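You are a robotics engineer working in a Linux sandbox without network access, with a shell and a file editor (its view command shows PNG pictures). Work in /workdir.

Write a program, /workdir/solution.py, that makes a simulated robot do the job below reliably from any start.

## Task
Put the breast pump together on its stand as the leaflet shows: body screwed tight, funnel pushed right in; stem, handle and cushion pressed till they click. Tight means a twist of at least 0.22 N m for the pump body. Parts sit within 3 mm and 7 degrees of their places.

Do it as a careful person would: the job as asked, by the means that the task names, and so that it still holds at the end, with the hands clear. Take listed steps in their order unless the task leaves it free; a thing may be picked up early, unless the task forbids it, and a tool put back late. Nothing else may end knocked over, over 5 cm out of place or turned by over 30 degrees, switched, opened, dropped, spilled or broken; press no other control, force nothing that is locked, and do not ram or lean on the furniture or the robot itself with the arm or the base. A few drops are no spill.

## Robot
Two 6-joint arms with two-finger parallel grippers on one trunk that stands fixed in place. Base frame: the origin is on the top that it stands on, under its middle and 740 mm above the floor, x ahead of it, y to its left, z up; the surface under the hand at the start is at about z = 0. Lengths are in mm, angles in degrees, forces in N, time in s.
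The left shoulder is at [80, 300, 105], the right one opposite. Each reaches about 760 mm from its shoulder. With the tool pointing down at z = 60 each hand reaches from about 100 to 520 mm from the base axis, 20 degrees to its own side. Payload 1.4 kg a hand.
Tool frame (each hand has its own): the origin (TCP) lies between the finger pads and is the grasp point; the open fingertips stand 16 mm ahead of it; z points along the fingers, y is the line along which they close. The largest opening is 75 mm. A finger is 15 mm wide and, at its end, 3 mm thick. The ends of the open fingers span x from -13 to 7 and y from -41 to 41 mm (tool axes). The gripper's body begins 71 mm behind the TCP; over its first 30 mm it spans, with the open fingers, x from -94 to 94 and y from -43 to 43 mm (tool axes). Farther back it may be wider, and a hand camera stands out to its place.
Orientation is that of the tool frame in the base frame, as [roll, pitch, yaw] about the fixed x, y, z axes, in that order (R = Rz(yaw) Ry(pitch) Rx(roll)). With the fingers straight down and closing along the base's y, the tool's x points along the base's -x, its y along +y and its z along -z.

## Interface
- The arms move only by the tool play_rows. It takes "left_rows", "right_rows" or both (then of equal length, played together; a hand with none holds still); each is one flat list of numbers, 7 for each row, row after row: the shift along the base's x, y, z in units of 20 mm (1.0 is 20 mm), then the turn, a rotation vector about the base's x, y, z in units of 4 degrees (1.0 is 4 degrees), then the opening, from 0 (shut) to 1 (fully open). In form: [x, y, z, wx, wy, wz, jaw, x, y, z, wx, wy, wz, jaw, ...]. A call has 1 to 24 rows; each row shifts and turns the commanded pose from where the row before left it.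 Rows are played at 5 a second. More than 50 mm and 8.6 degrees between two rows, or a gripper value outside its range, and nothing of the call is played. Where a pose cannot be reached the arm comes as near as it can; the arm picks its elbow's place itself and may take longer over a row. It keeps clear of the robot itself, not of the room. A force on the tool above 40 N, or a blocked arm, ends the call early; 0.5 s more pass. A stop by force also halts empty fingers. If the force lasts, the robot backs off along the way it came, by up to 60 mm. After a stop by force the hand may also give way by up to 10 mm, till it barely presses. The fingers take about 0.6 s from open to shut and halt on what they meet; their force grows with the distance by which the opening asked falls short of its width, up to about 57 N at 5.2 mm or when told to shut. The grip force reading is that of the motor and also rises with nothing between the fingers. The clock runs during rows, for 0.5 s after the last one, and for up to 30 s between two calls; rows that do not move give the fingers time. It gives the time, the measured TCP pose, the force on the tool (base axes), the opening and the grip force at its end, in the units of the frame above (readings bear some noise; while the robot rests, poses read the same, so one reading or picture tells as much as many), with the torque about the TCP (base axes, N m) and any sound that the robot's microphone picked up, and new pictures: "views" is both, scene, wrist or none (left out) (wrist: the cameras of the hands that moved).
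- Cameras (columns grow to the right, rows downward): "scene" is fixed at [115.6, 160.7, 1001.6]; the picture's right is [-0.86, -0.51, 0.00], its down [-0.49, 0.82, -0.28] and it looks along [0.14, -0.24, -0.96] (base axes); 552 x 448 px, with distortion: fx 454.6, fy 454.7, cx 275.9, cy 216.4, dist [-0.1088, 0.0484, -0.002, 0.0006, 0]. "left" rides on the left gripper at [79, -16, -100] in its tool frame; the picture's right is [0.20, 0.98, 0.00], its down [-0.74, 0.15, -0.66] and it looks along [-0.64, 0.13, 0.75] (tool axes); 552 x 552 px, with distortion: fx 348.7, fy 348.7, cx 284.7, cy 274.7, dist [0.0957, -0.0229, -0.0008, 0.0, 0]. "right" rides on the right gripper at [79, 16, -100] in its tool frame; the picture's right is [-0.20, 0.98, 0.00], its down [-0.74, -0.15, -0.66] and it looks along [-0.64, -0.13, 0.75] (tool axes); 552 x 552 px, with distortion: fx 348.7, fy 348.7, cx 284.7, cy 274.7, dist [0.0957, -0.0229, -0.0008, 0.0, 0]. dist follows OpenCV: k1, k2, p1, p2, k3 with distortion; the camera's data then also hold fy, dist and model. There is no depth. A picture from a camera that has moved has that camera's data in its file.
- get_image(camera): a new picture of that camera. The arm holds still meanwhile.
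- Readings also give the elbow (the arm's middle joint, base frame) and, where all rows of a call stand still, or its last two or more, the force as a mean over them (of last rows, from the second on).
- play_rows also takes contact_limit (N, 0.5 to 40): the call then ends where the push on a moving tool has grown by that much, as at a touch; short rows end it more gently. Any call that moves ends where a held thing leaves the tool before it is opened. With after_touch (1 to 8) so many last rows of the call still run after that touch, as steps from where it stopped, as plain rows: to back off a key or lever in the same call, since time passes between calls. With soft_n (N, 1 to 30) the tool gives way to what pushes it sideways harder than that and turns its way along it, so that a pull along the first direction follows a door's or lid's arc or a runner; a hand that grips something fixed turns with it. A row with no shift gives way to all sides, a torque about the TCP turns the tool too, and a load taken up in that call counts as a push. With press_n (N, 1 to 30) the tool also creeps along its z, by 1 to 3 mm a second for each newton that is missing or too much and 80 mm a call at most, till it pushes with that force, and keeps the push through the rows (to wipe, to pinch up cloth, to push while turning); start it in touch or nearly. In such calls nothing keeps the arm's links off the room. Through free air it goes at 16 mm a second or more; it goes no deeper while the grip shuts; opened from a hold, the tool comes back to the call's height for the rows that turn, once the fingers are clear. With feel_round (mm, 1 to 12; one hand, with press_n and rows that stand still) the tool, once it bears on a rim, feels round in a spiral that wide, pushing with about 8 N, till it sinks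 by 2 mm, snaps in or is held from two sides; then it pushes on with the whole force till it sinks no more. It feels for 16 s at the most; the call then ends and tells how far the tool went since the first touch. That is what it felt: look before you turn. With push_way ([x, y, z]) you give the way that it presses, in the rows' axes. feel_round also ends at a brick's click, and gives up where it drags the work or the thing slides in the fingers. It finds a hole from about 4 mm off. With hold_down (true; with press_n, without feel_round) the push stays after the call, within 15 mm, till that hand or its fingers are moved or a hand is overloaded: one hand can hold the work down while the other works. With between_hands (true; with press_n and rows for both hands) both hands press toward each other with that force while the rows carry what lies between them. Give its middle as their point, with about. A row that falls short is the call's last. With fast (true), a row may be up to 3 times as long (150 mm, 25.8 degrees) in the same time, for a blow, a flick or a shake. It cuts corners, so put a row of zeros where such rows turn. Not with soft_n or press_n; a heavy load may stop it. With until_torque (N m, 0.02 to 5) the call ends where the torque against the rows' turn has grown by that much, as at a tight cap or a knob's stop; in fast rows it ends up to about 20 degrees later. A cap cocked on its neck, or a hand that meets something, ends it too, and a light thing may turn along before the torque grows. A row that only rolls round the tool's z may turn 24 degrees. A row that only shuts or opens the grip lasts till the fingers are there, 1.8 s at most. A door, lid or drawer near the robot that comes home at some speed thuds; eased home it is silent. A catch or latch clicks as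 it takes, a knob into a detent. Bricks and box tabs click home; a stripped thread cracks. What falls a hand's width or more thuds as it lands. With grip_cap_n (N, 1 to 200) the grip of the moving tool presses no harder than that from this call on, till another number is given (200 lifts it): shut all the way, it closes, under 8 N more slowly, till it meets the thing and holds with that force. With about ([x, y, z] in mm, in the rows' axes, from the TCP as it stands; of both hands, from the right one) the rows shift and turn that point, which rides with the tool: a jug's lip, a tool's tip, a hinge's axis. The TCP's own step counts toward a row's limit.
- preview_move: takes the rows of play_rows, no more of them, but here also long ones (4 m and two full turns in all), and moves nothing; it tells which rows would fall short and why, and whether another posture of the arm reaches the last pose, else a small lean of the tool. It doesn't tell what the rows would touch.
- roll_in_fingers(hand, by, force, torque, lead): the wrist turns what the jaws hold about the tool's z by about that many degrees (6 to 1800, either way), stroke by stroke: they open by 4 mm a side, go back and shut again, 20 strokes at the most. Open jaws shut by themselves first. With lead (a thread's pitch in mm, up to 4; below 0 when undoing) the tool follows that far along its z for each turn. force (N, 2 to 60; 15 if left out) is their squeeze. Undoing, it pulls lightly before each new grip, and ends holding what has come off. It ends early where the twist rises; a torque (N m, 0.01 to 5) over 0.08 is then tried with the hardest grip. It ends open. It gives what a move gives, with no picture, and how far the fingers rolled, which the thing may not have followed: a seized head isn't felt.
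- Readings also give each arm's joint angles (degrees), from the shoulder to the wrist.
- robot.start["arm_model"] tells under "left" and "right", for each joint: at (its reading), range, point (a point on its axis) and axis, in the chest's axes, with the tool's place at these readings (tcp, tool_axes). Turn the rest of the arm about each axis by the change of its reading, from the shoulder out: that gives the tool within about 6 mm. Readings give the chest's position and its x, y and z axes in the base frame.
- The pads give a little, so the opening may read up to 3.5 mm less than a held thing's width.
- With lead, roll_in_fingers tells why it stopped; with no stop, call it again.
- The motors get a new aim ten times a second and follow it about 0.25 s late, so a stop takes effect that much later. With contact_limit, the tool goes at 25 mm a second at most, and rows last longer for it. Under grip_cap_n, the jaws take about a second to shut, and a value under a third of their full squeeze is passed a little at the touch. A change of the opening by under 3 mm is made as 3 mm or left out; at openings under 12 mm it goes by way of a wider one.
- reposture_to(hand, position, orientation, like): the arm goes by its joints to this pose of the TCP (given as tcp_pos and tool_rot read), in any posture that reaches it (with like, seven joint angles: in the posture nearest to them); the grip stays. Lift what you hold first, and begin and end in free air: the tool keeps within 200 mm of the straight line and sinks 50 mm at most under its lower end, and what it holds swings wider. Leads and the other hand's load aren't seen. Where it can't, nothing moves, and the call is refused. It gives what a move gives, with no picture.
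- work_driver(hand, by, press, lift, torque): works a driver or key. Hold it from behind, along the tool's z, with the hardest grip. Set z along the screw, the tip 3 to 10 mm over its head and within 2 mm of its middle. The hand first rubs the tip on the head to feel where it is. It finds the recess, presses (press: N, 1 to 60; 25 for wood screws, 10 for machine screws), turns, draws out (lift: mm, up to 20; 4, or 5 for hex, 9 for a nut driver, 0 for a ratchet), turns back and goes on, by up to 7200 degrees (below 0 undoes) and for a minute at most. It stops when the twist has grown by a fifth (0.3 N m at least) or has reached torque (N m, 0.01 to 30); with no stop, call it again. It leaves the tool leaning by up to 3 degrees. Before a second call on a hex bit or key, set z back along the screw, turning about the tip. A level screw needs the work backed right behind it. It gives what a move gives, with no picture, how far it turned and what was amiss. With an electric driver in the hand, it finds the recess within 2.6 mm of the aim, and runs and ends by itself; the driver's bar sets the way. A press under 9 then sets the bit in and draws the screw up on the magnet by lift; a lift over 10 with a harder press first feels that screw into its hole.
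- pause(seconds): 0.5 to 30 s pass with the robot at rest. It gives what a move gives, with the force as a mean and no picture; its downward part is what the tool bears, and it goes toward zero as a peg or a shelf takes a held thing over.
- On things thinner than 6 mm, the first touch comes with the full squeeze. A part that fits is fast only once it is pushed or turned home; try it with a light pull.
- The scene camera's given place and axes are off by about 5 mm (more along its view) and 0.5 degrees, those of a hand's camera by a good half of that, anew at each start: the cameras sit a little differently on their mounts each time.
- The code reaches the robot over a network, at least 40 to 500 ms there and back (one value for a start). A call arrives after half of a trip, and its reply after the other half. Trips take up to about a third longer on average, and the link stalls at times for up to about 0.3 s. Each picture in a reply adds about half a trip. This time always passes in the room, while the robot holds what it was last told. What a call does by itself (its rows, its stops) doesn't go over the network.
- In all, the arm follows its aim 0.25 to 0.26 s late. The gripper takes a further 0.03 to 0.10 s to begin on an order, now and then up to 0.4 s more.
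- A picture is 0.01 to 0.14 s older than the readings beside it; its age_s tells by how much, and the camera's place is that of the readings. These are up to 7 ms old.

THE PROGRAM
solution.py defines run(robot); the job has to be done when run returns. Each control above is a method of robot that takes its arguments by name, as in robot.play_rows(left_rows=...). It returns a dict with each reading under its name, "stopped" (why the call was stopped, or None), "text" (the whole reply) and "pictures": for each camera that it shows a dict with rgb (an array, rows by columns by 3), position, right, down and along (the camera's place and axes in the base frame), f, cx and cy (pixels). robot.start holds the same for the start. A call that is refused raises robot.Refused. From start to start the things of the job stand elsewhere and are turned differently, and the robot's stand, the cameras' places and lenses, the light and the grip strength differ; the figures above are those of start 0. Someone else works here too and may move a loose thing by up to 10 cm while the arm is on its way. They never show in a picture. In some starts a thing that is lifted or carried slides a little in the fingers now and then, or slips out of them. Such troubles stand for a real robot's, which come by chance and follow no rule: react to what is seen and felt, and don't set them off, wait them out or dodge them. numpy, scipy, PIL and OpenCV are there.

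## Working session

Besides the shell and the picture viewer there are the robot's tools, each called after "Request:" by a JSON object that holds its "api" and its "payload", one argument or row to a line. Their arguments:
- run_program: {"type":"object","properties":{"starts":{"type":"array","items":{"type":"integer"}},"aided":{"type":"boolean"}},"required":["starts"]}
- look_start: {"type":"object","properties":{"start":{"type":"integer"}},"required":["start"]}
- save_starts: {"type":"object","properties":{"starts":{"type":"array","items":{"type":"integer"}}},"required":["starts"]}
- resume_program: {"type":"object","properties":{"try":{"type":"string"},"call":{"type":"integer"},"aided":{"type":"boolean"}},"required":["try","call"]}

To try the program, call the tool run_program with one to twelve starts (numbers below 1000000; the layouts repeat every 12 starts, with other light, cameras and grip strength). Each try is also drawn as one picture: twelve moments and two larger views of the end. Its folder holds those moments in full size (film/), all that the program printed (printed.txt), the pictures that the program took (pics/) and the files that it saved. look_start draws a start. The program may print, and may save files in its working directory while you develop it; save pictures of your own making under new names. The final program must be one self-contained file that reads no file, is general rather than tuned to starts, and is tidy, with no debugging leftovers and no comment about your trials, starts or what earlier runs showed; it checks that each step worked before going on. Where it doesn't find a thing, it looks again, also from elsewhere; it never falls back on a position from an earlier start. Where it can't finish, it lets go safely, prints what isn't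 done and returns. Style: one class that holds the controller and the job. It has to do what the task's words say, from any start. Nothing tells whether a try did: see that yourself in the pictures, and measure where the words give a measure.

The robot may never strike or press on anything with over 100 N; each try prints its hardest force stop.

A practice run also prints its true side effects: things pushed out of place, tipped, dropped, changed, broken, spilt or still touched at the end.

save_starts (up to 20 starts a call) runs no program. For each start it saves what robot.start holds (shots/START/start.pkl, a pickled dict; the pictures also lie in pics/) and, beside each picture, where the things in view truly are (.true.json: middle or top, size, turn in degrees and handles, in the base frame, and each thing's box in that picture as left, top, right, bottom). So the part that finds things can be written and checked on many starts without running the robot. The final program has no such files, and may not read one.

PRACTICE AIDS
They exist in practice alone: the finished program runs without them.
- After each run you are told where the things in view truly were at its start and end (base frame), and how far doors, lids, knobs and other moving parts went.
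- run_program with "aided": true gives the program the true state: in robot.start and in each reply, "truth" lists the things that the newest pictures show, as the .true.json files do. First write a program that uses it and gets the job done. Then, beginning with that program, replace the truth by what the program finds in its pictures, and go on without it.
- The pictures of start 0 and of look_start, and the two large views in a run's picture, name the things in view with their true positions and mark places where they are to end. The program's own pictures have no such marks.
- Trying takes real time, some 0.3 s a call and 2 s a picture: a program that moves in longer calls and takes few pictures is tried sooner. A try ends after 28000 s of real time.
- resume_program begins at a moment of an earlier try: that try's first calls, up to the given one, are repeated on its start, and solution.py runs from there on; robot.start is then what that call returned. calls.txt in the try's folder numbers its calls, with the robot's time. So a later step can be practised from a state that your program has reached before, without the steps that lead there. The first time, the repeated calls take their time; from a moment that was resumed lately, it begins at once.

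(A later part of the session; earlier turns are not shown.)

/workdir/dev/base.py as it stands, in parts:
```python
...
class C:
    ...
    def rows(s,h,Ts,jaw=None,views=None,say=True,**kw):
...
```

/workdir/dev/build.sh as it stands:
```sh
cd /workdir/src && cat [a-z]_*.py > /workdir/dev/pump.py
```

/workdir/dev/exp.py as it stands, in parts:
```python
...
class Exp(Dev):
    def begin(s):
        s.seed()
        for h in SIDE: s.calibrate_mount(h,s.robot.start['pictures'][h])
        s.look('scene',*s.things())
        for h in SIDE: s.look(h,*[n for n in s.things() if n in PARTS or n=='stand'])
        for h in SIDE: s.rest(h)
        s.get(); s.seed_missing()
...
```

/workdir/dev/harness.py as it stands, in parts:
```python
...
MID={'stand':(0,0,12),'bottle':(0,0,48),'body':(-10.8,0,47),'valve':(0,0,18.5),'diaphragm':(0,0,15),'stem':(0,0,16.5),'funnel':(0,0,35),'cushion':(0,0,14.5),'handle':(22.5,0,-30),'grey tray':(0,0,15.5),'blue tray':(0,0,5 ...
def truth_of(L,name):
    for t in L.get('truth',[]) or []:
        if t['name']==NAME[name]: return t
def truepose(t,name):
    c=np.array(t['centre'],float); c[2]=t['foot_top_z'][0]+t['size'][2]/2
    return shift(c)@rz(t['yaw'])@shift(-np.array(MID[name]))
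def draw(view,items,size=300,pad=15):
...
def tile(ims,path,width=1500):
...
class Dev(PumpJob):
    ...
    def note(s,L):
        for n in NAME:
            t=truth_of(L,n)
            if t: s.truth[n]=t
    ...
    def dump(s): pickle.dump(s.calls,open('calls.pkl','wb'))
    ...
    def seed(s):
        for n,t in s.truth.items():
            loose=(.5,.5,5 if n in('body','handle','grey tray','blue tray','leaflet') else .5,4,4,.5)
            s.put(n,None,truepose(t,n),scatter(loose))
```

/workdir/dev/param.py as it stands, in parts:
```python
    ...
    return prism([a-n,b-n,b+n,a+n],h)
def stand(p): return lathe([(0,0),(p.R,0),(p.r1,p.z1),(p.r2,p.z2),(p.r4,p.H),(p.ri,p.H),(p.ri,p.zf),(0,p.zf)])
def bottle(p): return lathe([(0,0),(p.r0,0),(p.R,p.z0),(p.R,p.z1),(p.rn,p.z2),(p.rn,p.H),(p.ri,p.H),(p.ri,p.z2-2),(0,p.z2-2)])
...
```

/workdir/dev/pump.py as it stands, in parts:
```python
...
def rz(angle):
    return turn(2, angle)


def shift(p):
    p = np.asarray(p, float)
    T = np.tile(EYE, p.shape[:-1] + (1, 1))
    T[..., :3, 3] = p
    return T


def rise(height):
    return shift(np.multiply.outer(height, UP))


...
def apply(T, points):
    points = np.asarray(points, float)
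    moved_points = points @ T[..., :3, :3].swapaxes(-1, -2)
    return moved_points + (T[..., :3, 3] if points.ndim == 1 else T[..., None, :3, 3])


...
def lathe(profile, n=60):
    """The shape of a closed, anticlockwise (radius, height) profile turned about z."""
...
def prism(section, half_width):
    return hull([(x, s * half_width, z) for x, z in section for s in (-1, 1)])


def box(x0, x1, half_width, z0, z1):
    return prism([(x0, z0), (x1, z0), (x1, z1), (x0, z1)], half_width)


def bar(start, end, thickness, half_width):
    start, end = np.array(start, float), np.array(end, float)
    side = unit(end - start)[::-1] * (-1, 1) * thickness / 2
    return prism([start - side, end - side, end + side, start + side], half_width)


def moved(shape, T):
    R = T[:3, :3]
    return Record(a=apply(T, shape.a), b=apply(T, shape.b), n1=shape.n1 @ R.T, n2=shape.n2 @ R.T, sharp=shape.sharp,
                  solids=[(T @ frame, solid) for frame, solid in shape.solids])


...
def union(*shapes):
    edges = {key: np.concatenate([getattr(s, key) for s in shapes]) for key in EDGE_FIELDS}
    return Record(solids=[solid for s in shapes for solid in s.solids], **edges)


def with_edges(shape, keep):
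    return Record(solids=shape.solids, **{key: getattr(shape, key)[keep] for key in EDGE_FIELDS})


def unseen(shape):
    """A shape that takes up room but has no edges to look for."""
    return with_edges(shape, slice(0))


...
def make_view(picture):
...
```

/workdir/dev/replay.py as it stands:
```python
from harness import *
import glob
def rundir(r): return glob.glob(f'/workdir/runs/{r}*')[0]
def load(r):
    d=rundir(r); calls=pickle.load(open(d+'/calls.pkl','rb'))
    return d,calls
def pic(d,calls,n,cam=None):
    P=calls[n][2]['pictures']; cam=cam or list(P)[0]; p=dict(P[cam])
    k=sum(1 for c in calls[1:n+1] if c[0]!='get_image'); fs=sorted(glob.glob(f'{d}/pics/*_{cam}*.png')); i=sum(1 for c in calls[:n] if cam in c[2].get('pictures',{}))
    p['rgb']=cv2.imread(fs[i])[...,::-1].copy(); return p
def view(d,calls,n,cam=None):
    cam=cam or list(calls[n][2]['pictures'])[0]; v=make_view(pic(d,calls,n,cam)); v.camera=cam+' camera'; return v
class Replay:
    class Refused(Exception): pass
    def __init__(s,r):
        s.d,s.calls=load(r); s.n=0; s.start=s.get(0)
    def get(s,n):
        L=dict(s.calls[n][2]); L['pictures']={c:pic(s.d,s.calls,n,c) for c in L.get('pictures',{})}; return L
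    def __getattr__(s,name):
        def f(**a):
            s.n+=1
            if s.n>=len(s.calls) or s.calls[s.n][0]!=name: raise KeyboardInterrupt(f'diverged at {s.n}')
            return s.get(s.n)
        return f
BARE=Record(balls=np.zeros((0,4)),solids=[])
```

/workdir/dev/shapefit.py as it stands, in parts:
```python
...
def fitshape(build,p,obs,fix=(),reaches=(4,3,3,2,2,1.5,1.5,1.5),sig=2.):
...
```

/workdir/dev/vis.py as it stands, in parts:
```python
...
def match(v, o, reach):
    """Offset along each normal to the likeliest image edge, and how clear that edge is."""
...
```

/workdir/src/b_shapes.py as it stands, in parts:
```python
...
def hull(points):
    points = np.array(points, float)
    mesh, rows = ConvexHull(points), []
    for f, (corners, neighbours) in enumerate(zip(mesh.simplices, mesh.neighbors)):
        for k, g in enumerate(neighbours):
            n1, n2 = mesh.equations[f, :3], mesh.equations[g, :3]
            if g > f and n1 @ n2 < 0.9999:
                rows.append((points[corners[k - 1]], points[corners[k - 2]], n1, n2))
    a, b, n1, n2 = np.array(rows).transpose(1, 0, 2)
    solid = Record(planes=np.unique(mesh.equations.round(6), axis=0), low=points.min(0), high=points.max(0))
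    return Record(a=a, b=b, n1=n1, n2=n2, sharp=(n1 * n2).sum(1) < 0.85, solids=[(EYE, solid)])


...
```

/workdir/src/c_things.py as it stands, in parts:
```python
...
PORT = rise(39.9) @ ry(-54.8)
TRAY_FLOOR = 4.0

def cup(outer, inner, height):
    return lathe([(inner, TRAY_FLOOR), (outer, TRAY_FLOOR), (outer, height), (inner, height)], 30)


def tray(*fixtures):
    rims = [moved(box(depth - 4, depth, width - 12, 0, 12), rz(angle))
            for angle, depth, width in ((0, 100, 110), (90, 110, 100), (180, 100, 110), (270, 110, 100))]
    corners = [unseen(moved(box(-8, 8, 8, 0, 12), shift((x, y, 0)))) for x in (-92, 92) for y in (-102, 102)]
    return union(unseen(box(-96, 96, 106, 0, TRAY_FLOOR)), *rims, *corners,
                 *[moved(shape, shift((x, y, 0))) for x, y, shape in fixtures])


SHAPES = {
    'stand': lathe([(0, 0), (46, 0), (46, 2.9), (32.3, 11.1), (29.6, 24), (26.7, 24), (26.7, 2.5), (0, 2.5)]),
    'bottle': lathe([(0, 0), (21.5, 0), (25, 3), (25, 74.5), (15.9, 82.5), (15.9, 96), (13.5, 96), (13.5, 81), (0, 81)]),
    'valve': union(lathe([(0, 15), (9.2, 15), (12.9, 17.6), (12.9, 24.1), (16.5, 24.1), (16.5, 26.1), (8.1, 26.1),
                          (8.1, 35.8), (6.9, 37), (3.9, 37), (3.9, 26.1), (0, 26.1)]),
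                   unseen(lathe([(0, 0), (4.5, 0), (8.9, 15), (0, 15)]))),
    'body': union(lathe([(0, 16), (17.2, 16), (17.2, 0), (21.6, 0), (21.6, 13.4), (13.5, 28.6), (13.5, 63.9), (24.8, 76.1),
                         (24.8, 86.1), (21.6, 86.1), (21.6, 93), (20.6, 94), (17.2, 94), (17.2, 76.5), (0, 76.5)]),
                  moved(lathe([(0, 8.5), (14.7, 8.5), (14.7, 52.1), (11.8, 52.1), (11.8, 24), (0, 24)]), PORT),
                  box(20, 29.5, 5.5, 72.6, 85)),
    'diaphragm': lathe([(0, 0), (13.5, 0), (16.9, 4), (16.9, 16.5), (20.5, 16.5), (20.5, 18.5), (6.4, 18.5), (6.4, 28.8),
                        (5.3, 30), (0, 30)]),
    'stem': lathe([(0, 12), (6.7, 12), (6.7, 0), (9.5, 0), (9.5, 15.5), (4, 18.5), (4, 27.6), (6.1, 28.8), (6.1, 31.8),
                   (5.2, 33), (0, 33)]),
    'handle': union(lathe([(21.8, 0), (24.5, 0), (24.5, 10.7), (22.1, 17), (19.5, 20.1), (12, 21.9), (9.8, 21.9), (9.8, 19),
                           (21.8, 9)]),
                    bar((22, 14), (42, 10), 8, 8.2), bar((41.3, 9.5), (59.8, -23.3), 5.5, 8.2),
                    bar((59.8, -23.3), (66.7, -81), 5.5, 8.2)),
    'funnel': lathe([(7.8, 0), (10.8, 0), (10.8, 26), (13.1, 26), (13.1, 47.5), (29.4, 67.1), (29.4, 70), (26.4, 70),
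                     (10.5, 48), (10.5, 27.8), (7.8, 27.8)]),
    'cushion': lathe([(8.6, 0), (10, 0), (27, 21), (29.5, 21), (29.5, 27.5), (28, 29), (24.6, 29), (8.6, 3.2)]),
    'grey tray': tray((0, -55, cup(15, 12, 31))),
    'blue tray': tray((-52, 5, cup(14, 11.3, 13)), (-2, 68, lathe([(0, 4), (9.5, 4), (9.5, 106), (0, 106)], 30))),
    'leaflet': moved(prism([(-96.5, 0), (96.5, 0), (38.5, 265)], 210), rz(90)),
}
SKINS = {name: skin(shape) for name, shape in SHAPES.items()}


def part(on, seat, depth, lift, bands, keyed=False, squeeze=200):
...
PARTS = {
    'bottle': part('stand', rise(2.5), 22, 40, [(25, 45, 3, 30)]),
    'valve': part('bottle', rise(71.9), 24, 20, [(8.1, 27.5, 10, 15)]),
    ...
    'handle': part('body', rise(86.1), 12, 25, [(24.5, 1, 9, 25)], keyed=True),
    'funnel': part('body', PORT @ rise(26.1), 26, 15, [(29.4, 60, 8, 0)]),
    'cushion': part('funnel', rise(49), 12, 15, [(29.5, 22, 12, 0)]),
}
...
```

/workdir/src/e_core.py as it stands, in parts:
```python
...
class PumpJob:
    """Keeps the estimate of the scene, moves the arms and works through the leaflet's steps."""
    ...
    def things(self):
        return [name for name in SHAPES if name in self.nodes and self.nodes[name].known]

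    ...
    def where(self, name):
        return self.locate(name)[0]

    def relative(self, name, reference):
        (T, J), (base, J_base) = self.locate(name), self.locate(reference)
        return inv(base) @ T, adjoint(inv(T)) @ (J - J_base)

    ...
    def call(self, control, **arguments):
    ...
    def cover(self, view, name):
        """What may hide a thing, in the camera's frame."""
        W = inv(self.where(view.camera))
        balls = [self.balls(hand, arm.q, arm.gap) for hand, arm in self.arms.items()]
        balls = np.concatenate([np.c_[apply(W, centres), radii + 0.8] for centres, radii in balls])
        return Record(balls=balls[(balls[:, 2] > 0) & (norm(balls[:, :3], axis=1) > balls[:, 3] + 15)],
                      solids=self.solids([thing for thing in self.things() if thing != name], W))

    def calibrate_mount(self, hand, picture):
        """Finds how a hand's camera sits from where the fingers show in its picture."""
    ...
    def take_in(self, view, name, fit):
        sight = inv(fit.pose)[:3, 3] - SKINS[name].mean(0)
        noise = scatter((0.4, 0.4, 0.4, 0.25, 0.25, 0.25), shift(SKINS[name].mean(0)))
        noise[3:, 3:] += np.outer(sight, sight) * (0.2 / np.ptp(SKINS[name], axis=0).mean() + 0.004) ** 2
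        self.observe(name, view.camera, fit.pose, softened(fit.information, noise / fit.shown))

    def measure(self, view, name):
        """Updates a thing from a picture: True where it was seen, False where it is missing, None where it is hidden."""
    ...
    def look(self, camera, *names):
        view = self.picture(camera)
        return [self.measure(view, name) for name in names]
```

View /workdir/pics/m.png

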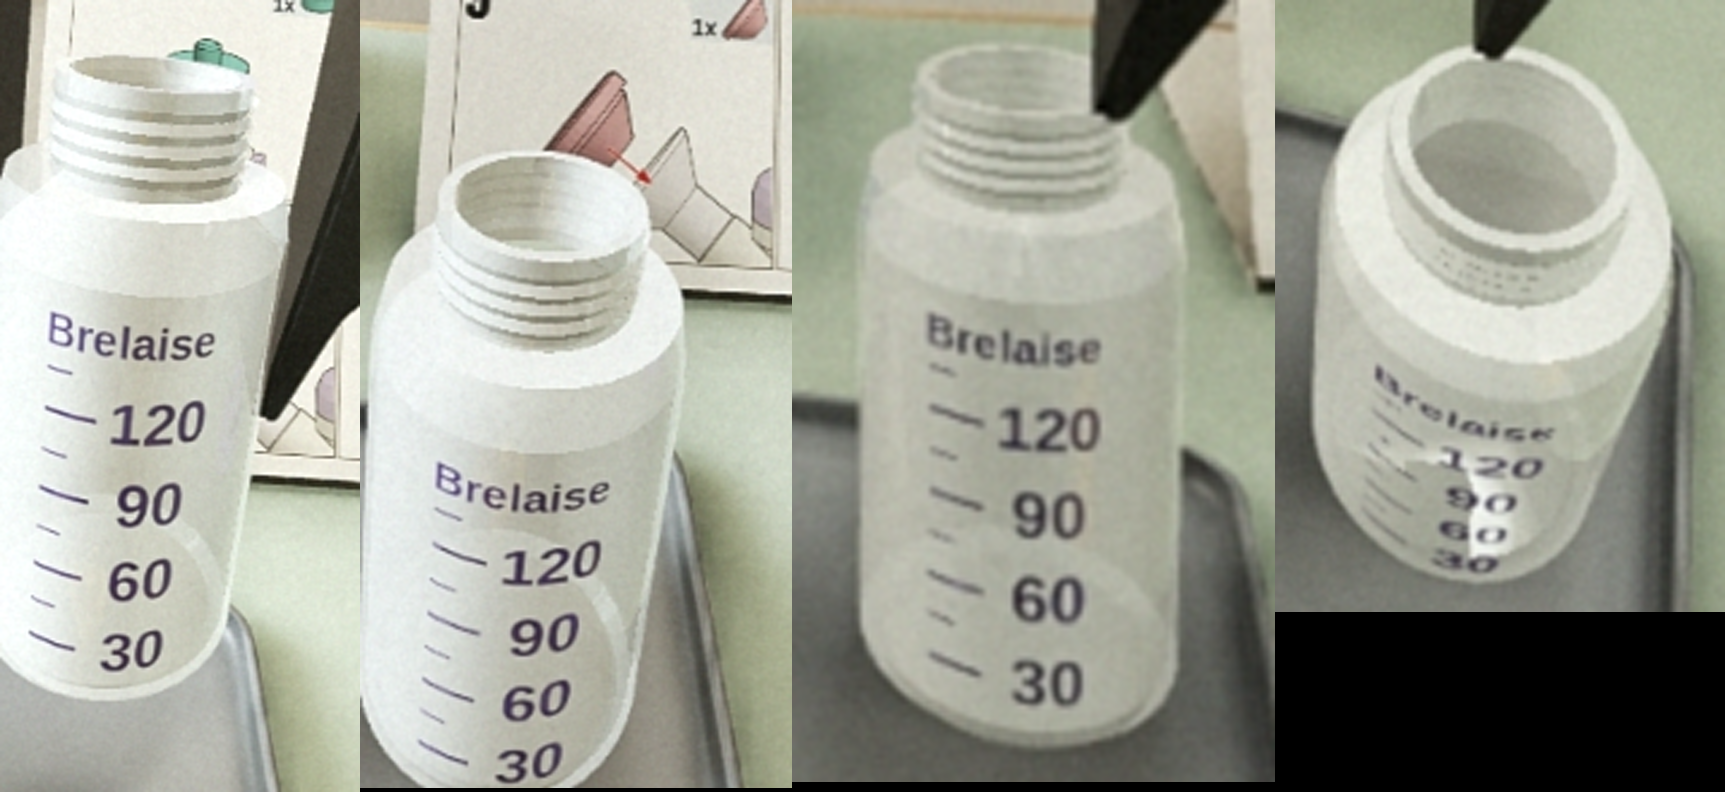

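```bash
cd /workdir; cat > dev/gather.py <<'E'
from replay import *
os.chdir('/tmp'); obs={n:[] for n in SHAPES}
class G(Dev):
    def fit(s,*a,**k): return PumpJob.fit(s,*a,**k)
    def take_in(s,v,n,f):
        PumpJob.take_in(s,v,n,f) if n not in('leaflet',) else None
        if f.shown>.6: obs[n].append(Record(src=s.src,C=f.pose,E=s.relative(n,v.camera)[0],q=f.quality,cover=None,balls=s.cover(v,n).balls,others={m:s.relative(m,v.camera)[0] for m in s.things() if m!=n}))
for r in ('006_start2','006_start8','006_start9','005_start0','004_start1'):
    log=pickle.load(open(f'/workdir/runs/{r}/log.pkl','rb')); j=G(Record(start=log[0]))
    for L in log[:8]: j.note(L)
    j.seed()
    for h in SIDE: j.calibrate_mount(h,log[0]['pictures'][h])
    for i,L in enumerate(log):
        j.robot.play_rows=lambda:L; PumpJob.call(j,'play_rows'); j.last=L
        for cam,p in L['pictures'].items():
            v=make_view(p); v.camera=cam+' camera'; j.src=(r,i,cam)
            for n in j.things():
                t=truth_of(L,n)
                if t and t['tilt']<1 and norm(truepose(t,n)[:3,3]-j.where(n)[:3,3])<8: j.measure(v,n)
    print(r,[j.arms[h].error for h in SIDE])
pickle.dump(obs,open('/workdir/dev/obs.pkl','wb')); print({n:len(o) for n,o in obs.items()})
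for n,o in obs.items():
    o=[x for x in o if x.src[2]!='scene']
    if o: print(n,'q',np.median([x.q for x in o]).round(2),'depth ratio %',100*np.median([norm(apply(x.C,MID[n]))/norm(apply(x.E,MID[n]))-1 for x in o]).round(3))
E
time python dev/gather.py
```

```text
006_start2 [array([ 0.3, -0.3,  0.1,  1.2,  1. , -1.8,  4.1, -2.3, -2.4]), array([ 0.4,  0.5,  0. ,  0. ,  0.9, -2.1,  1.9,  1.3,  2.2])]
006_start8 [array([ 0.3,  0.2,  0.5,  2.9,  0.8, -0.4, 13.6, -1.6,  0.8]), array([ 0.5,  0.3,  0.5,  2.1, -0.9,  2.8, 12.4, -7. ,  0.8])]
006_start9 [array([-0.4, -0.2,  0.1,  5.7, -1.2,  1. , 23. ,  0.7, -5.5]), array([ 0.4,  0.3, -0.2, -1.8,  0.6,  3.1, -7.8, -2.1,  2.1])]
005_start0 [array([ 0.6, -0.4, -0.4,  1.6,  3.1, -3.3,  5. , -8. , -4.7]), array([ 0.2, -0.5,  0.5,  1.1, -0.5,  0.6,  6.4, -1.5, -0.9])]
004_start1 [array([ 0.6,  0.4,  0.5,  0.4,  2.6, -0.1,  3.8, -4. ,  4.4]), array([-0.4,  0.6, -0.1, -1.6, -1.1,  0.5, -6.5, -1.7,  4.1])]
{'stand': 56, 'bottle': 80, 'valve': 15, 'body': 83, 'diaphragm': 34, 'stem': 51, 'handle': 60, 'funnel': 75, 'cushion': 49, 'grey tray': 8, 'blue tray': 21, 'leaflet': 12}
stand q 0.61 depth ratio % 0.1
bottle q 0.64 depth ratio % 0.2
valve q 0.67 depth ratio % 0.1
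body q 0.69 depth ratio % 0.1
diaphragm q 0.62 depth ratio % 0.2
stem q 0.73 depth ratio % 0.0
handle q 0.53 depth ratio % 0.1
funnel q 0.54 depth ratio % -0.3
cushion q 0.52 depth ratio % -0.3
grey tray q 0.44 depth ratio % -0.2
blue tray q 0.46 depth ratio % 0.4
leaflet q 0.62 depth ratio % 0.7000000000000001
real	0m55.980s
user	1m10.943s
sys	0m0.315s
```

```bash
cd /workdir; cat > dev/refit.py <<'E'
from shapefit import *
OBS=pickle.load(open('/workdir/dev/obs.pkl','rb')); logs={}
def get(name,n=14,far=260,scene=False):
    o=[x for x in OBS[name] if (scene or x.src[2]!='scene') and norm(apply(x.C,MID[name]))<far and x.q>.35]
    o=[o[i] for i in np.unique(np.linspace(0,len(o)-1,n).astype(int))]
    for x in o:
        if x.src[0] not in logs: logs[x.src[0]]=pickle.load(open(f'/workdir/runs/{x.src[0]}/log.pkl','rb'))
        x.v=make_view(logs[x.src[0]][x.src[1]]['pictures'][x.src[2]])
        x.cover=Record(balls=x.balls,solids=[(T@f,s) for m,T in x.others.items() for f,s in SHAPES[m].solids])
    return o
def rim(p,*fx):
    rims=[moved(prism([(d-p.w,0),(d+p.o,0),(d+p.o,p.h),(d-p.w,p.h)],w-12),rz(a)) for a,d,w in ((0,100,110),(90,110,100),(180,100,110),(270,110,100))]
    return union(unseen(box(-96,96,106,0,4)),*rims,*[moved(s,shift((x,y,0))) for x,y,s in fx])
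B={
'bottle':(lambda p:lathe([(0,0),(p.r0,0),(25,p.z0),(25,p.z1),(p.r2,p.z2),(p.rn,p.z3),(p.rn,96),(p.ri,96),(p.ri,81),(0,81)]),dict(r0=21.5,z0=3,z1=70,r2=23,z2=79.5,rn=15.9,z3=83,ri=13.5)),
'funnel':(lambda p:lathe([(p.ri,0),(p.r0,0),(p.r0,p.z0),(p.r1,p.z0),(p.r1,p.z1),(p.R,p.z2),(p.R,70),(p.r3,70),(p.r4,p.z4),(p.r4,p.z0+2),(p.ri,p.z0+2)]),dict(ri=7.8,r0=10.8,z0=26,r1=13.1,z1=47.5,R=29.6,z2=67.1,r3=26.4,r4=10.5,z4=48)),
'cushion':(lambda p:lathe([(p.ri,0),(p.r0,0),(p.r1,p.z1),(29.5,p.z1),(29.5,p.z2),(p.r3,29),(p.r4,29),(p.ri,p.z5)]),dict(ri=8.6,r0=10,r1=27,z1=21,z2=27.5,r3=28,r4=24.6,z5=3.2)),
'stand':(lambda p:lathe([(0,0),(46,0),(46,p.z1),(p.r2,p.z2),(p.r4,24),(p.ri,24),(p.ri,p.zf),(0,p.zf)]),dict(z1=2.9,r2=32.3,z2=11.1,r4=29.6,ri=26.7,zf=2.5)),
'handle':(lambda p:union(lathe([(21.8,0),(24.5,0),(24.5,p.z1),(p.r2,p.z2),(p.r3,p.z3),(p.r4,p.H),(p.ri,p.H),(p.ri,p.H-3),(21.8,9)]),bar((p.x0,p.a0),(p.x1,p.a1),p.t0,p.h),bar((p.x2,p.a2),(p.x3,p.a3),p.t,p.h),bar((p.x3,p.a3),(p.x4,p.a4),p.t,p.h)),dict(z1=10.7,r2=22.1,z2=17,r3=19.5,z3=20.1,r4=12,H=21.9,ri=9.8,x0=23,a0=14,x1=42,a1=10,t0=7,h=8.2,x2=41.3,a2=9.5,x3=59.8,a3=-23.3,t=5.5,x4=66.7,a4=-81)),
'grey tray':(lambda p:rim(p,(p.x,p.y,cup(p.R,p.r,31))),dict(w=4,o=0,h=12,x=0,y=-55,R=15,r=12)),
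'blue tray':(lambda p:rim(p,(-52,5,cup(p.R,p.r,p.H)),(-2,68,lathe([(0,4),(p.pr,4),(p.pr,106),(0,106)],30))),dict(w=4,o=0,h=12,R=14,r=11.3,H=13,pr=9.5)),
'leaflet':(lambda p:moved(prism([(-96.5,0),(96.5,0),(p.x,265)],210),rz(90)),dict(x=38.5)),
}
if __name__=='__main__':
    ims=[]
    for name in sys.argv[1:]:
        big='tray' in name or name=='leaflet'
        o=get(name,far=2000 if big else 260,scene=big); print(name,len(o),end=' '); S=fitshape(*B[name],o,reaches=(8,6,5,4,3,2,2,1.5) if big else (4,3,3,2,2,1.5,1.5,1.5),sig=10 if big else 2)
        ims+=[draw(x.v,[(S,x.C,x.cover)],500 if big else 370,6) for x in o[::max(1,len(o)//4)][:3 if big else 4]]
    tile(ims,'/workdir/pics/m.png')
E
python dev/refit.py bottle funnel cushion stand handle
```

```text
bottle 14 {'r0': 21.5, 'z0': 2.9, 'z1': 69.6, 'r2': 23.0, 'z2': 81.0, 'rn': 15.9, 'z3': 81.4, 'ri': 13.4} [0.85, 0.86, 0.82, 0.81, 0.64, 0.76, 0.78, 0.79, 0.61, 0.89, 0.83, 0.77, 0.83, 0.72]
funnel 14 {'ri': 8.2, 'r0': 10.6, 'z0': 25.2, 'r1': 13.2, 'z1': 47.6, 'R': 29.8, 'z2': 67.1, 'r3': 26.8, 'r4': 10.6, 'z4': 47.3} [0.73, 0.67, 0.69, 0.76, 0.72, 0.75, 0.74, 0.74, 0.83, 0.81, 0.75, 0.75, 0.74, 0.69]
cushion 12 {'ri': 9.4, 'r0': 9.9, 'r1': 27.5, 'z1': 21.1, 'z2': 27.4, 'r3': 29.5, 'r4': 24.5, 'z5': 3.7} [0.87, 0.85, 0.87, 0.88, 0.83, 0.81, 0.8, 0.6, 0.81, 0.77, 0.83, 0.82]
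stand 3 {'z1': 3.0, 'r2': 32.1, 'z2': 11.1, 'r4': 29.4, 'ri': 26.7, 'zf': 2.1} [0.63, 0.68, 0.66]
handle 11 {'z1': 11.0, 'r2': 22.2, 'z2': 17.0, 'r3': 20.5, 'z3': 19.7, 'r4': 12.2, 'H': 21.9, 'ri': 9.9, 'x0': 23.0, 'a0': 14.0, 'x1': 42.0, 'a1': 10.0, 't0': 7.0, 'h': 8.2, 'x2': 41.3, 'a2': 9.5, 'x3': 59.8, 'a3': -23.3, 't': 5.5, 'x4': 66.7, 'a4': -81.0} [0.57, 0.43, 0.6, 0.55, 0.54, 0.49, 0.53, 0.64, 0.55, 0.55, 0.58]
```

View /workdir/pics/m.png

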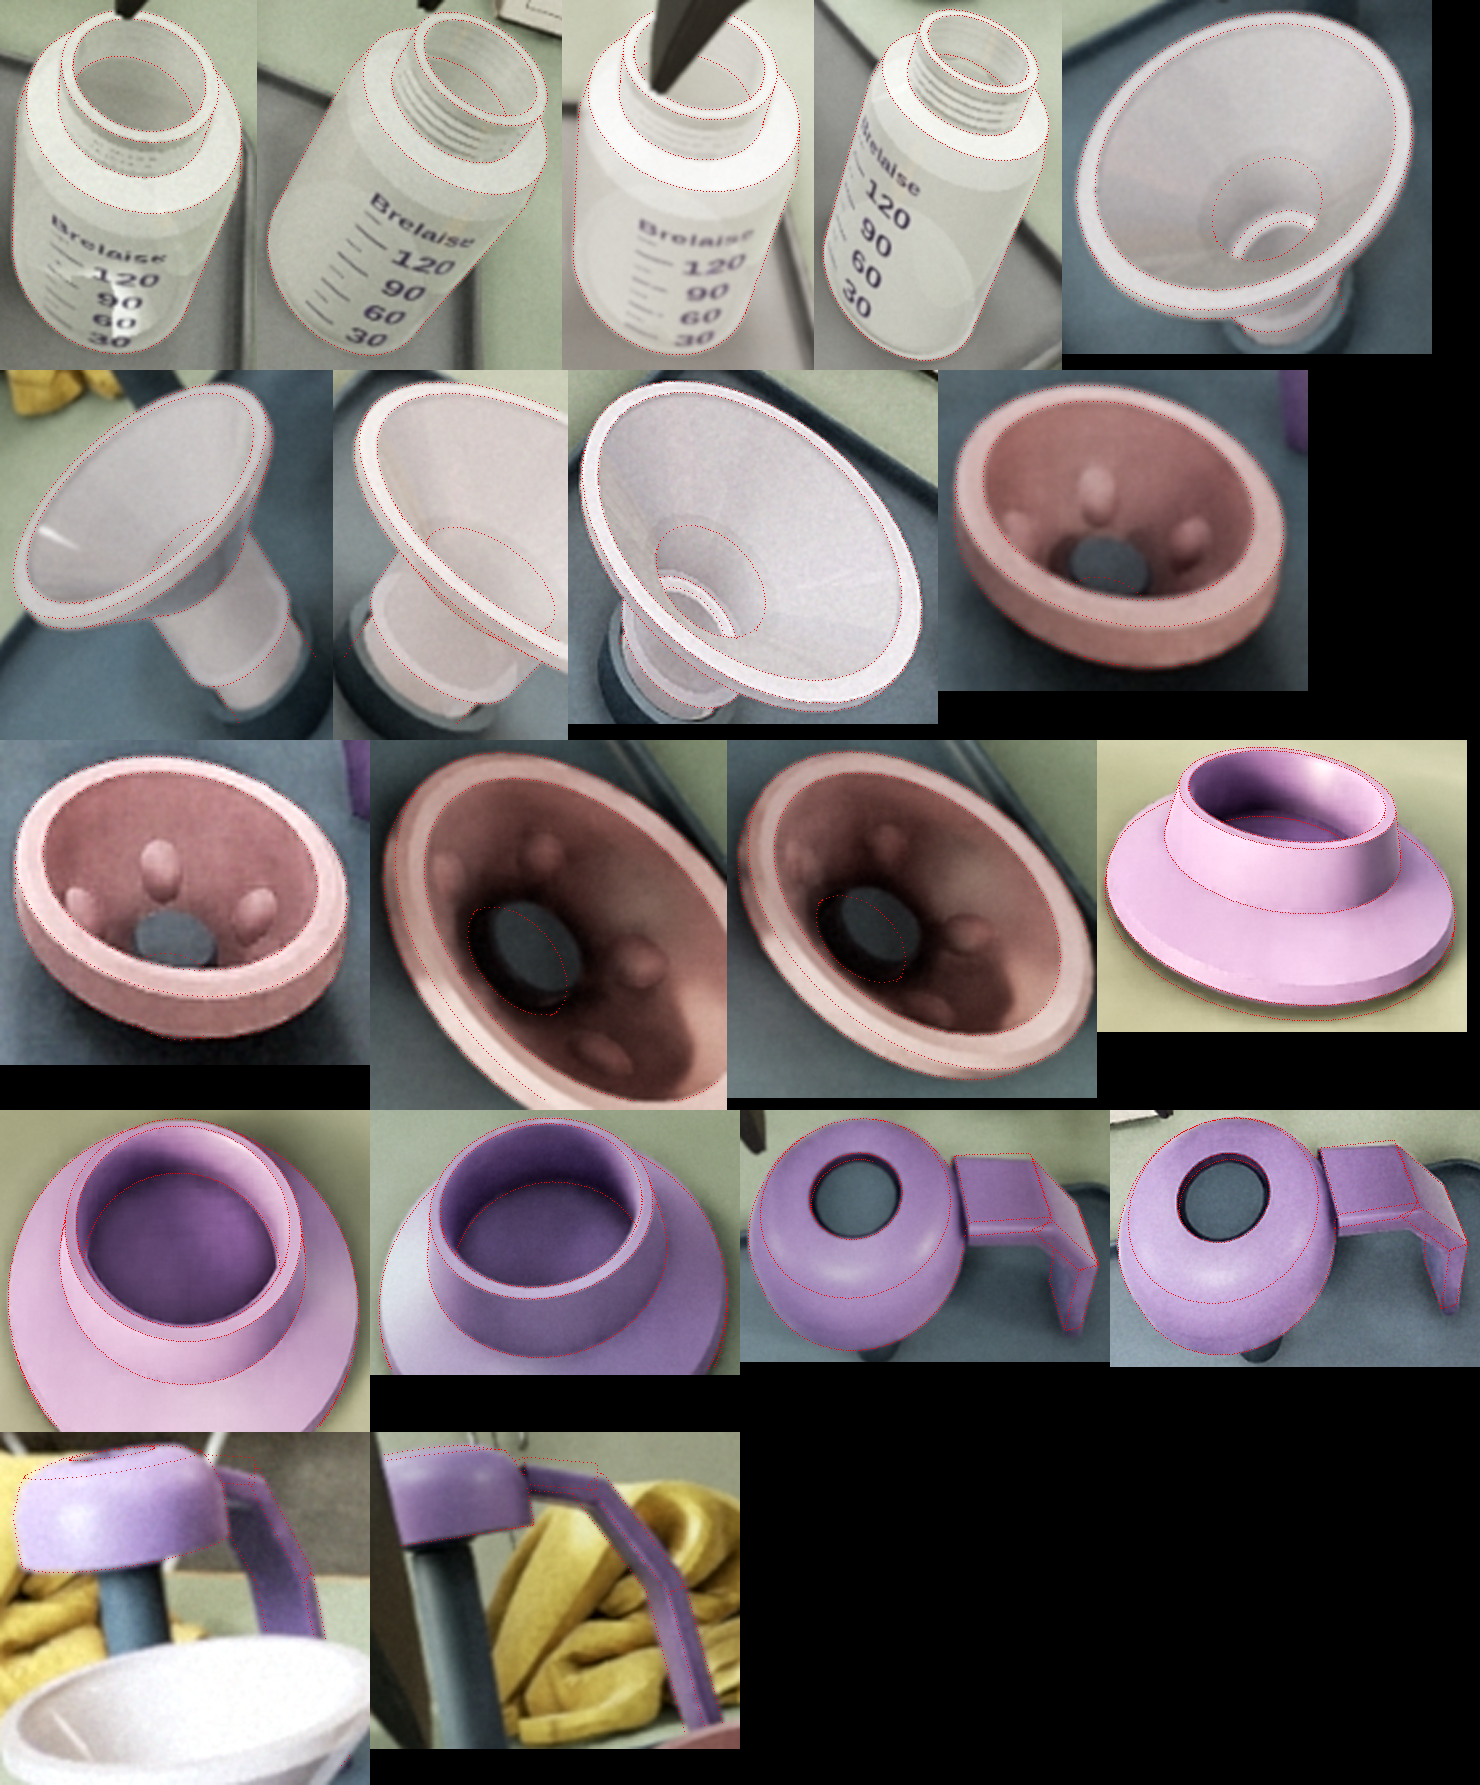

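```bash
cd /workdir; python - <<'E'
s=open('src/b_shapes.py').read()
s=s.replace("mesh, rows = ConvexHull(points), []","mesh, rows = ConvexHull(points), {}")
s=s.replace("""                rows.append((points[corners[k - 1]], points[corners[k - 2]], n1, n2))
    a, b, n1, n2 = np.array(rows).transpose(1, 0, 2)""","""                i, j = sorted((corners[k - 1], corners[k - 2]))
                rows[i, j] = points[i], points[j], n1, n2
    a, b, n1, n2 = np.array([rows[key] for key in sorted(rows)]).transpose(1, 0, 2)""")
open('src/b_shapes.py','w').write(s)
s=open('dev/refit.py').read()
s=s.replace("(46,p.z1),(p.r2","(p.r1,p.z1),(p.r2").replace("dict(z1=2.9,r2=32.3,z2=11.1,r4=29.6,ri=26.7,zf=2.5)","dict(r1=44.5,z1=6,r2=32.3,z2=11.1,r4=29.6,ri=26.7,zf=4)")
s=s.replace("dict(ri=8.6,r0=10,r1=27,z1=21,z2=27.5,r3=28,r4=24.6,z5=3.2)","dict(ri=8.6,r0=10,r1=27,z1=21,z2=27.5,r3=29,r4=24.6,z5=9)")
s=s.replace("x0=23,a0=14,x1=42,a1=10,t0=7,h=8.2,x2=41.3,a2=9.5","x0=22,a0=13,x1=42,a1=7.5,t0=5.5,h=8.2,x2=41.3,a2=8")
s=s.replace("far=2000 if big else 260","far=2000 if big else 340 if name=='stand' else 260").replace("500 if big else 370","370").replace("[:3 if big else 4]","[:4 if not big else 2]")
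open('dev/refit.py','w').write(s)
E
sh dev/build.sh; python dev/refit.py cushion stand handle 'grey tray' 'blue tray' leaflet
```

```text
cushion 12 {'ri': 7.2, 'r0': 9.9, 'r1': 27.8, 'z1': 21.1, 'z2': 27.3, 'r3': 29.5, 'r4': 24.5, 'z5': 11.7} [0.87, 0.87, 0.89, 0.89, 0.83, 0.81, 0.81, 0.66, 0.79, 0.79, 0.81, 0.8]
stand 14 {'r1': 44.5, 'z1': 6.2, 'r2': 31.6, 'z2': 11.1, 'r4': 29.2, 'ri': 26.4, 'zf': 3.6} [0.73, 0.76, 0.72, 0.71, 0.65, 0.77, 0.75, 0.73, 0.81, 0.78, 0.79, 0.79, 0.59, 0.73]
handle 11 {'z1': 10.7, 'r2': 22.0, 'z2': 16.9, 'r3': 20.5, 'z3': 19.4, 'r4': 12.4, 'H': 21.8, 'ri': 9.9, 'x0': 22.5, 'a0': 12.1, 'x1': 44.0, 'a1': 4.7, 't0': 6.7, 'h': 9.2, 'x2': 41.5, 'a2': 7.9, 'x3': 58.8, 'a3': -22.4, 't': 5.7, 'x4': 65.9, 'a4': -80.7} [0.64, 0.62, 0.65, 0.66, 0.66, 0.64, 0.62, 0.61, 0.63, 0.6, 0.67]
grey tray 8 {'w': 2.2, 'o': -2.2, 'h': 17.5, 'x': 3.3, 'y': -49.3, 'R': 13.9, 'r': 13.9} [0.74, 0.64, 0.72, 0.71, 0.65, 0.7, 0.72, 0.71]
blue tray 14 {'w': 2.3, 'o': -1.7, 'h': 10.4, 'R': 14.3, 'r': 14.3, 'H': 18.5, 'pr': 7.7} [0.7, 0.68, 0.6, 0.81, 0.62, 0.54, 0.56, 0.6, 0.68, 0.7, 0.7, 0.63, 0.78, 0.79]
leaflet 12 {'x': 47.7} [0.98, 0.82, 0.53, 0.52, 0.98, 0.7, 0.68, 0.98, 0.98, 0.62, 0.84, 0.98]
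```

View /workdir/pics/m.png

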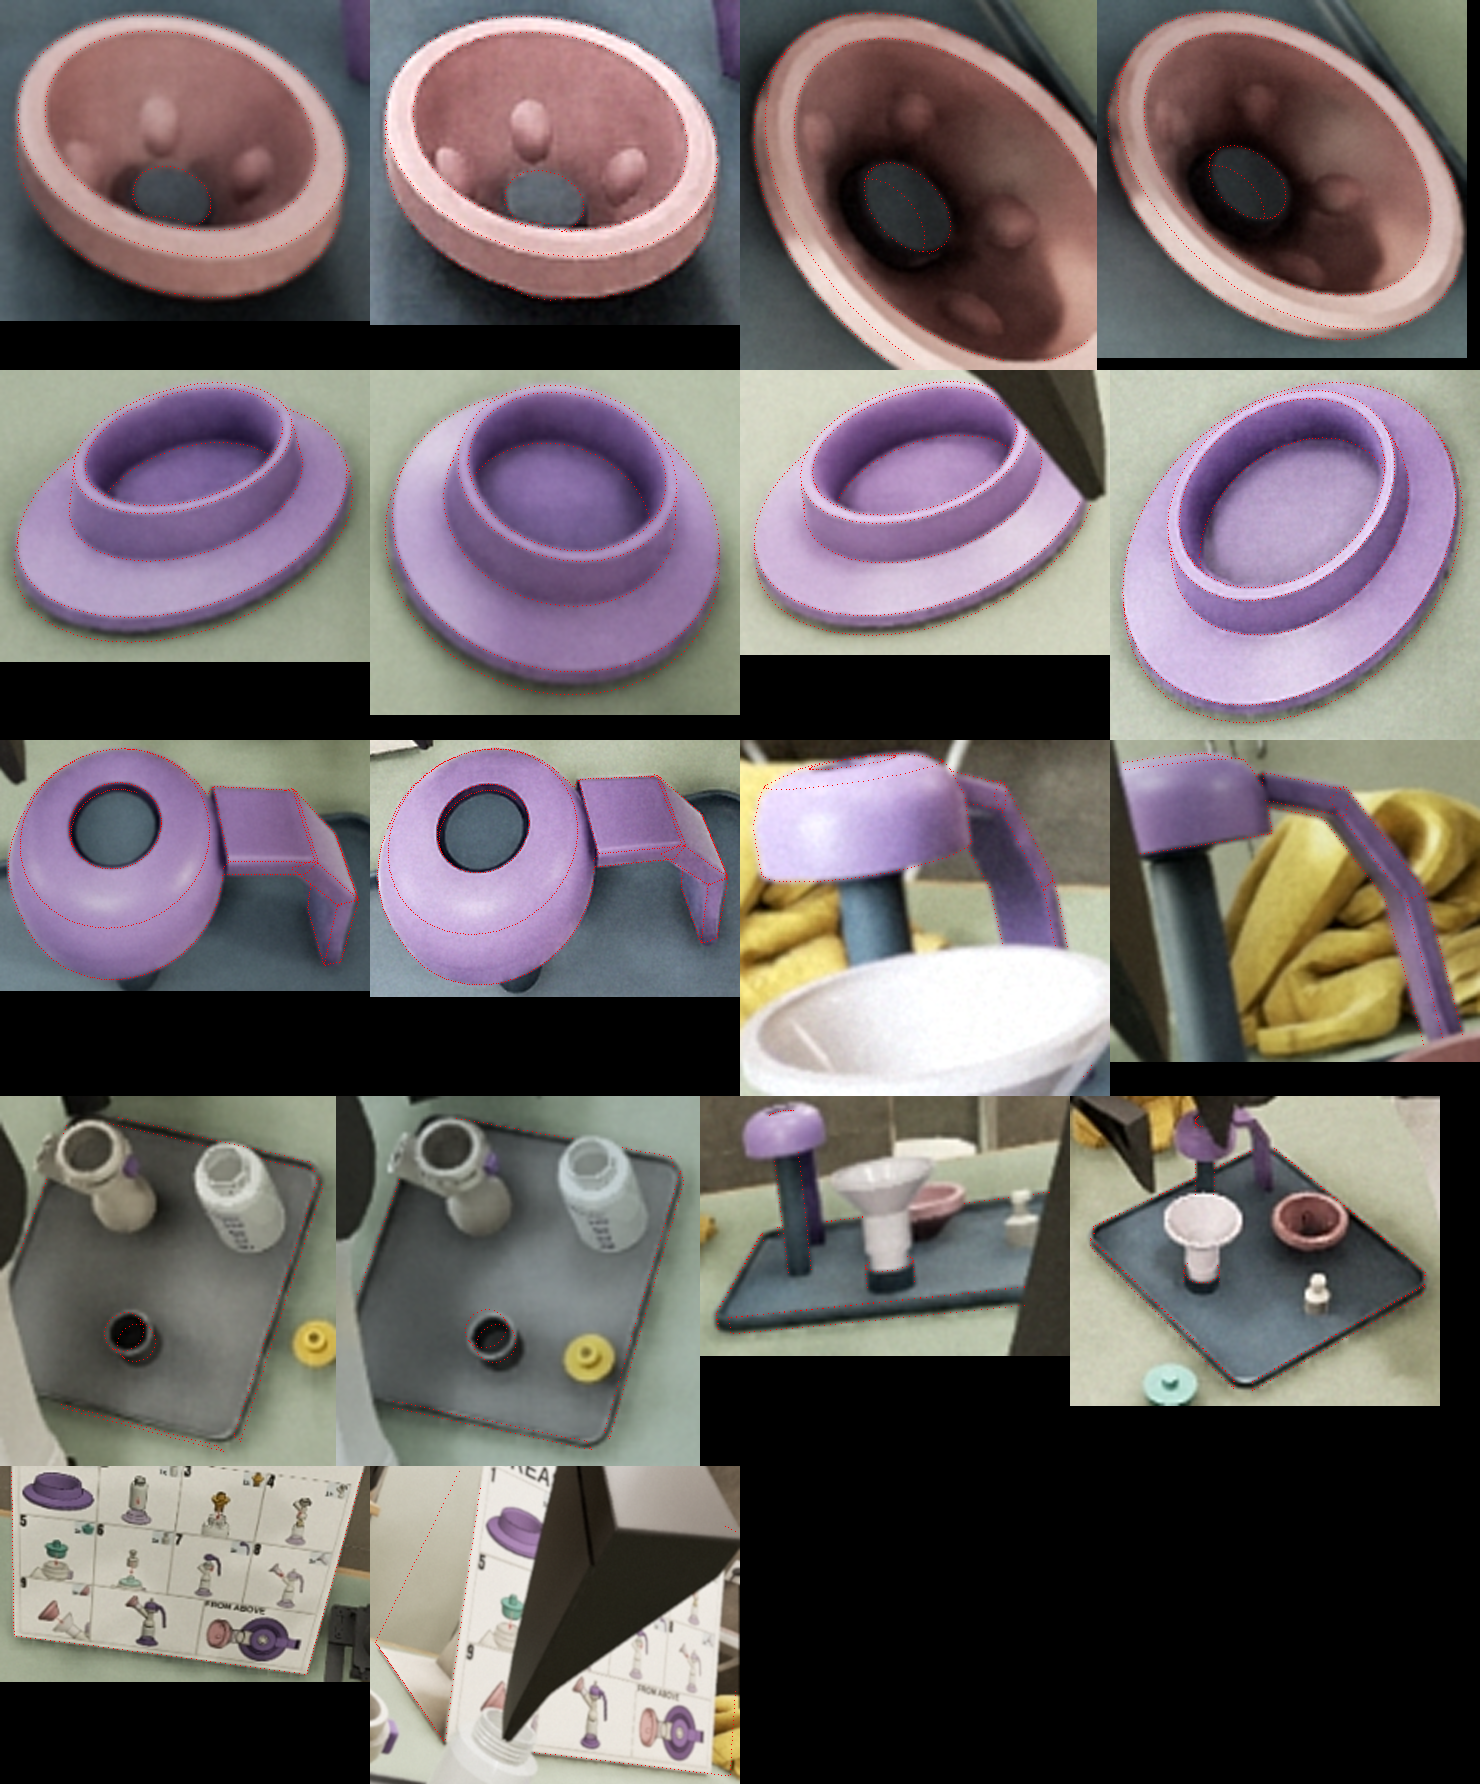

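```bash
cd /workdir; python - <<'E'
s=open('src/c_things.py').read()
a=s.index('def cup('); b=s.index("SKINS =")
s=s[:a]+'''def cup(outer, inner, height):
    return unseen(lathe([(inner, TRAY_FLOOR), (outer, TRAY_FLOOR), (outer, height), (inner, height)], 30))


def tray(*fixtures):
    rims = [moved(box(depth - 3, depth, width - 12, 0, 11), rz(angle))
            for angle, depth, width in ((0, 100, 110), (90, 110, 100), (180, 100, 110), (270, 110, 100))]
    corners = [unseen(moved(box(-7, 7, 7, 0, 11), shift((x, y, 0)))) for x in (-92, 92) for y in (-102, 102)]
    return union(unseen(box(-97, 97, 107, 0, TRAY_FLOOR)), *rims, *corners,
                 *[moved(shape, shift((x, y, 0))) for x, y, shape in fixtures])


def above(shape, height):
    """The shape without its edges up to this height, which its shadow blurs."""
    return with_edges(shape, np.maximum(shape.a[:, 2], shape.b[:, 2]) > height)


SHAPES = {
    'stand': above(lathe([(0, 0), (46, 0), (46, 2.5), (44.5, 6.2), (31.6, 11.1), (29.2, 24), (26.4, 24), (26.4, 3.6), (0, 3.6)]), 1),
    'bottle': lathe([(0, 0), (21.5, 0), (25, 2.9), (25, 69.6), (23, 81), (15.9, 81.4), (15.9, 96), (13.4, 96), (13.4, 80), (0, 80)]),
    'valve': union(lathe([(0, 15), (9.2, 15), (12.9, 17.6), (12.9, 24.1), (16.5, 24.1), (16.5, 26.1), (8.1, 26.1),
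                          (8.1, 35.8), (6.9, 37), (3.9, 37), (3.9, 26.1), (0, 26.1)]),
                   unseen(lathe([(0, 0), (4.5, 0), (8.9, 15), (0, 15)]))),
    'body': union(lathe([(0, 16), (17.2, 16), (17.2, 0), (21.6, 0), (21.6, 13.4), (13.5, 28.6), (13.5, 63.9), (24.8, 76.1),
                         (24.8, 86.1), (21.6, 86.1), (21.6, 93), (20.6, 94), (17.2, 94), (17.2, 76.5), (0, 76.5)]),
                  moved(lathe([(0, 8.5), (14.7, 8.5), (14.7, 52.1), (11.8, 52.1), (11.8, 24), (0, 24)]), PORT),
                  box(20, 29.5, 5.5, 72.6, 85)),
    'diaphragm': lathe([(0, 0), (13.5, 0), (16.9, 4), (16.9, 16.5), (20.5, 16.5), (20.5, 18.5), (6.4, 18.5), (6.4, 28.8),
                        (5.3, 30), (0, 30)]),
    'stem': lathe([(0, 12), (6.7, 12), (6.7, 0), (9.5, 0), (9.5, 15.5), (4, 18.5), (4, 27.6), (6.1, 28.8), (6.1, 31.8),
                   (5.2, 33), (0, 33)]),
    'handle': union(lathe([(21.8, 0), (24.5, 0), (24.5, 10.7), (22.3, 16.6), (19.5, 19.8), (12.4, 21.8), (9.9, 21.8), (9.9, 19),
                           (21.8, 9)]),
                    bar((22.5, 12.1), (43.5, 5), 6.3, 9), bar((41.5, 7.9), (58.8, -22.4), 5.7, 9),
                    bar((58.8, -22.4), (65.9, -80.7), 5.7, 9)),
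    'funnel': lathe([(8.2, 0), (10.7, 0), (10.7, 25.5), (13.2, 25.5), (13.2, 47.6), (29.8, 67.1), (29.8, 70), (26.8, 70),
                     (10.6, 47.5), (10.6, 27.4), (8.2, 27.4)]),
    'cushion': lathe([(8, 0), (10, 0), (27.5, 21.1), (29.5, 21.1), (29.5, 27.4), (29.2, 29), (24.5, 29), (8, 3)]),
    'grey tray': tray((2, -51, cup(16, 12, 31))),
    'blue tray': tray((-52, 5, cup(14.3, 11.5, 18.5)), (-2, 68, cup(7.7, 0, 106)), (50, -8, cup(7.2, 0, 16))),
    'leaflet': moved(union(prism([(-95, 1), (-92, 0), (60, 260), (57, 261)], 210),
                           unseen(prism([(-90, 0), (96, 0), (60, 255)], 200))), rz(90)),
}
'''+s[b:]
s=s.replace("rise(2.5), 22, 40","rise(3.6), 21, 40").replace("rise(49), 12, 15","rise(49), 12, 20").replace("PORT @ rise(26.1), 26, 15","PORT @ rise(26.5), 26, 20").replace("(29.4, 60, 8, 0)","(29.8, 60, 8, 0)")
open('src/c_things.py','w').write(s)
s=open('src/e_core.py').read()
s=s.replace(".mean() + 0.004) ** 2",".mean() + 0.008) ** 2")
open('src/e_core.py','w').write(s)
s=open('dev/exp.py').read()
s=s.replace("s.look('scene',*s.things())","s.look('scene',*[n for n in s.things() if n!='leaflet'])")
open('dev/exp.py','w').write(s)
E
sh dev/build.sh
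cat > dev/lg.sh <<'E'
# usage: lg.sh run from to [grep -v pattern]
awk -v a=$2 -v b=$3 '{ if (match($0,/^\[[0-9]+\]/)) n=substr($0,2,RLENGTH-2)+0; if (n>=a && n<=b) print }' /workdir/runs/$1*/log.txt | grep -v -E "${4:-hidden}" | sed -E 's/ +/ /g; s/\[ /[/g; s/\.0\b//g' | cut -c1-${W:-200}
E
```

```text
(no output)
```

Request:
{"api": "run_program", "payload": {
  "starts": [0],
  "aided": true
}}

```text
start 0: the program ran to its end; ended at 132 s after 116 calls; force stops 0; side effects: none; picture: runs/009_start0/film.png
truly, at the start (base frame, mm): pump stand middle [407.0, -47.0, 12.0], turned -99.0 degrees; milk collecting bottle middle [405.0, 180.0, 52.0], turned -90.0 degrees; duckbill valve middle [316.0, 194.0, 23.0], turned -164.0 degrees; pump diaphragm middle [294.0, -163.0, 15.0], turned -10.0 degrees; pump funnel middle [354.0, -282.0, 39.0], turned -91.0 degrees; pump body middle [395.0, 285.0, 51.0], turned -90.0 degrees; pull stem middle [276.0, -338.0, 21.0], turned -91.0 degrees; pump handle middle [415.0, -355.0, 56.0], turned -91.0 degrees; funnel cushion middle [339.0, -384.0, 19.0], turned -91.0 degrees; blue drying tray middle [348.0, -334.0, 53.0], turned -91.0 degrees; grey drying tray middle [350.0, 240.0, 16.0], turned -90.0 degrees; folded blue t-shirt middle [594.0, 344.0, 30.0], turned 91.0 degrees; folded grey t-shirt middle [598.0, 351.0, 10.0], turned 89.0 degrees; yellow whale t-shirt middle [604.0, -447.0, 33.0], its own corners (two of the hem, then the upper outer ends) [[692.0, -412.0, 13.0], [610.0, -407.0, 2.0], [527.0, -379.0, 4.0], [639.0, -539.0, 1.0]], the middle of its top edge [523.0, -485.0, 6.0], 21% lying open; breast pump leaflet middle [621.0, 5.0, 133.0], turned -87.0 degrees
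truly, at the end (base frame, mm): pump stand middle [407.0, -47.0, 12.0], turned -99.0 degrees; milk collecting bottle middle [407.0, -47.0, 53.0], turned -124.0 degrees; duckbill valve middle [408.0, -47.0, 96.0], turned 179.0 degrees; pump diaphragm middle [294.0, -163.0, 15.0], turned -10.0 degrees; pump funnel middle [354.0, -282.0, 39.0], turned -91.0 degrees; pump body middle [395.0, 285.0, 51.0], turned -90.0 degrees; pull stem middle [276.0, -338.0, 21.0], turned -91.0 degrees; pump handle middle [415.0, -355.0, 56.0], turned -91.0 degrees; breast pump leaflet middle [621.0, 5.0, 133.0], turned -87.0 degrees; blue drying tray middle [348.0, -334.0, 53.0], turned -91.0 degrees; grey drying tray middle [350.0, 240.0, 16.0], turned -90.0 degrees; yellow whale t-shirt middle [604.0, -447.0, 33.0], its own corners (two of the hem, then the upper outer ends) [[692.0, -412.0, 13.0], [610.0, -407.0, 2.0], [527.0, -379.0, 4.0], [639.0, -539.0, 1.0]], the middle of its top edge [523.0, -485.0, 6.0], 21% lying open; folded blue t-shirt middle [594.0, 344.0, 30.0], turned 91.0 degrees
```

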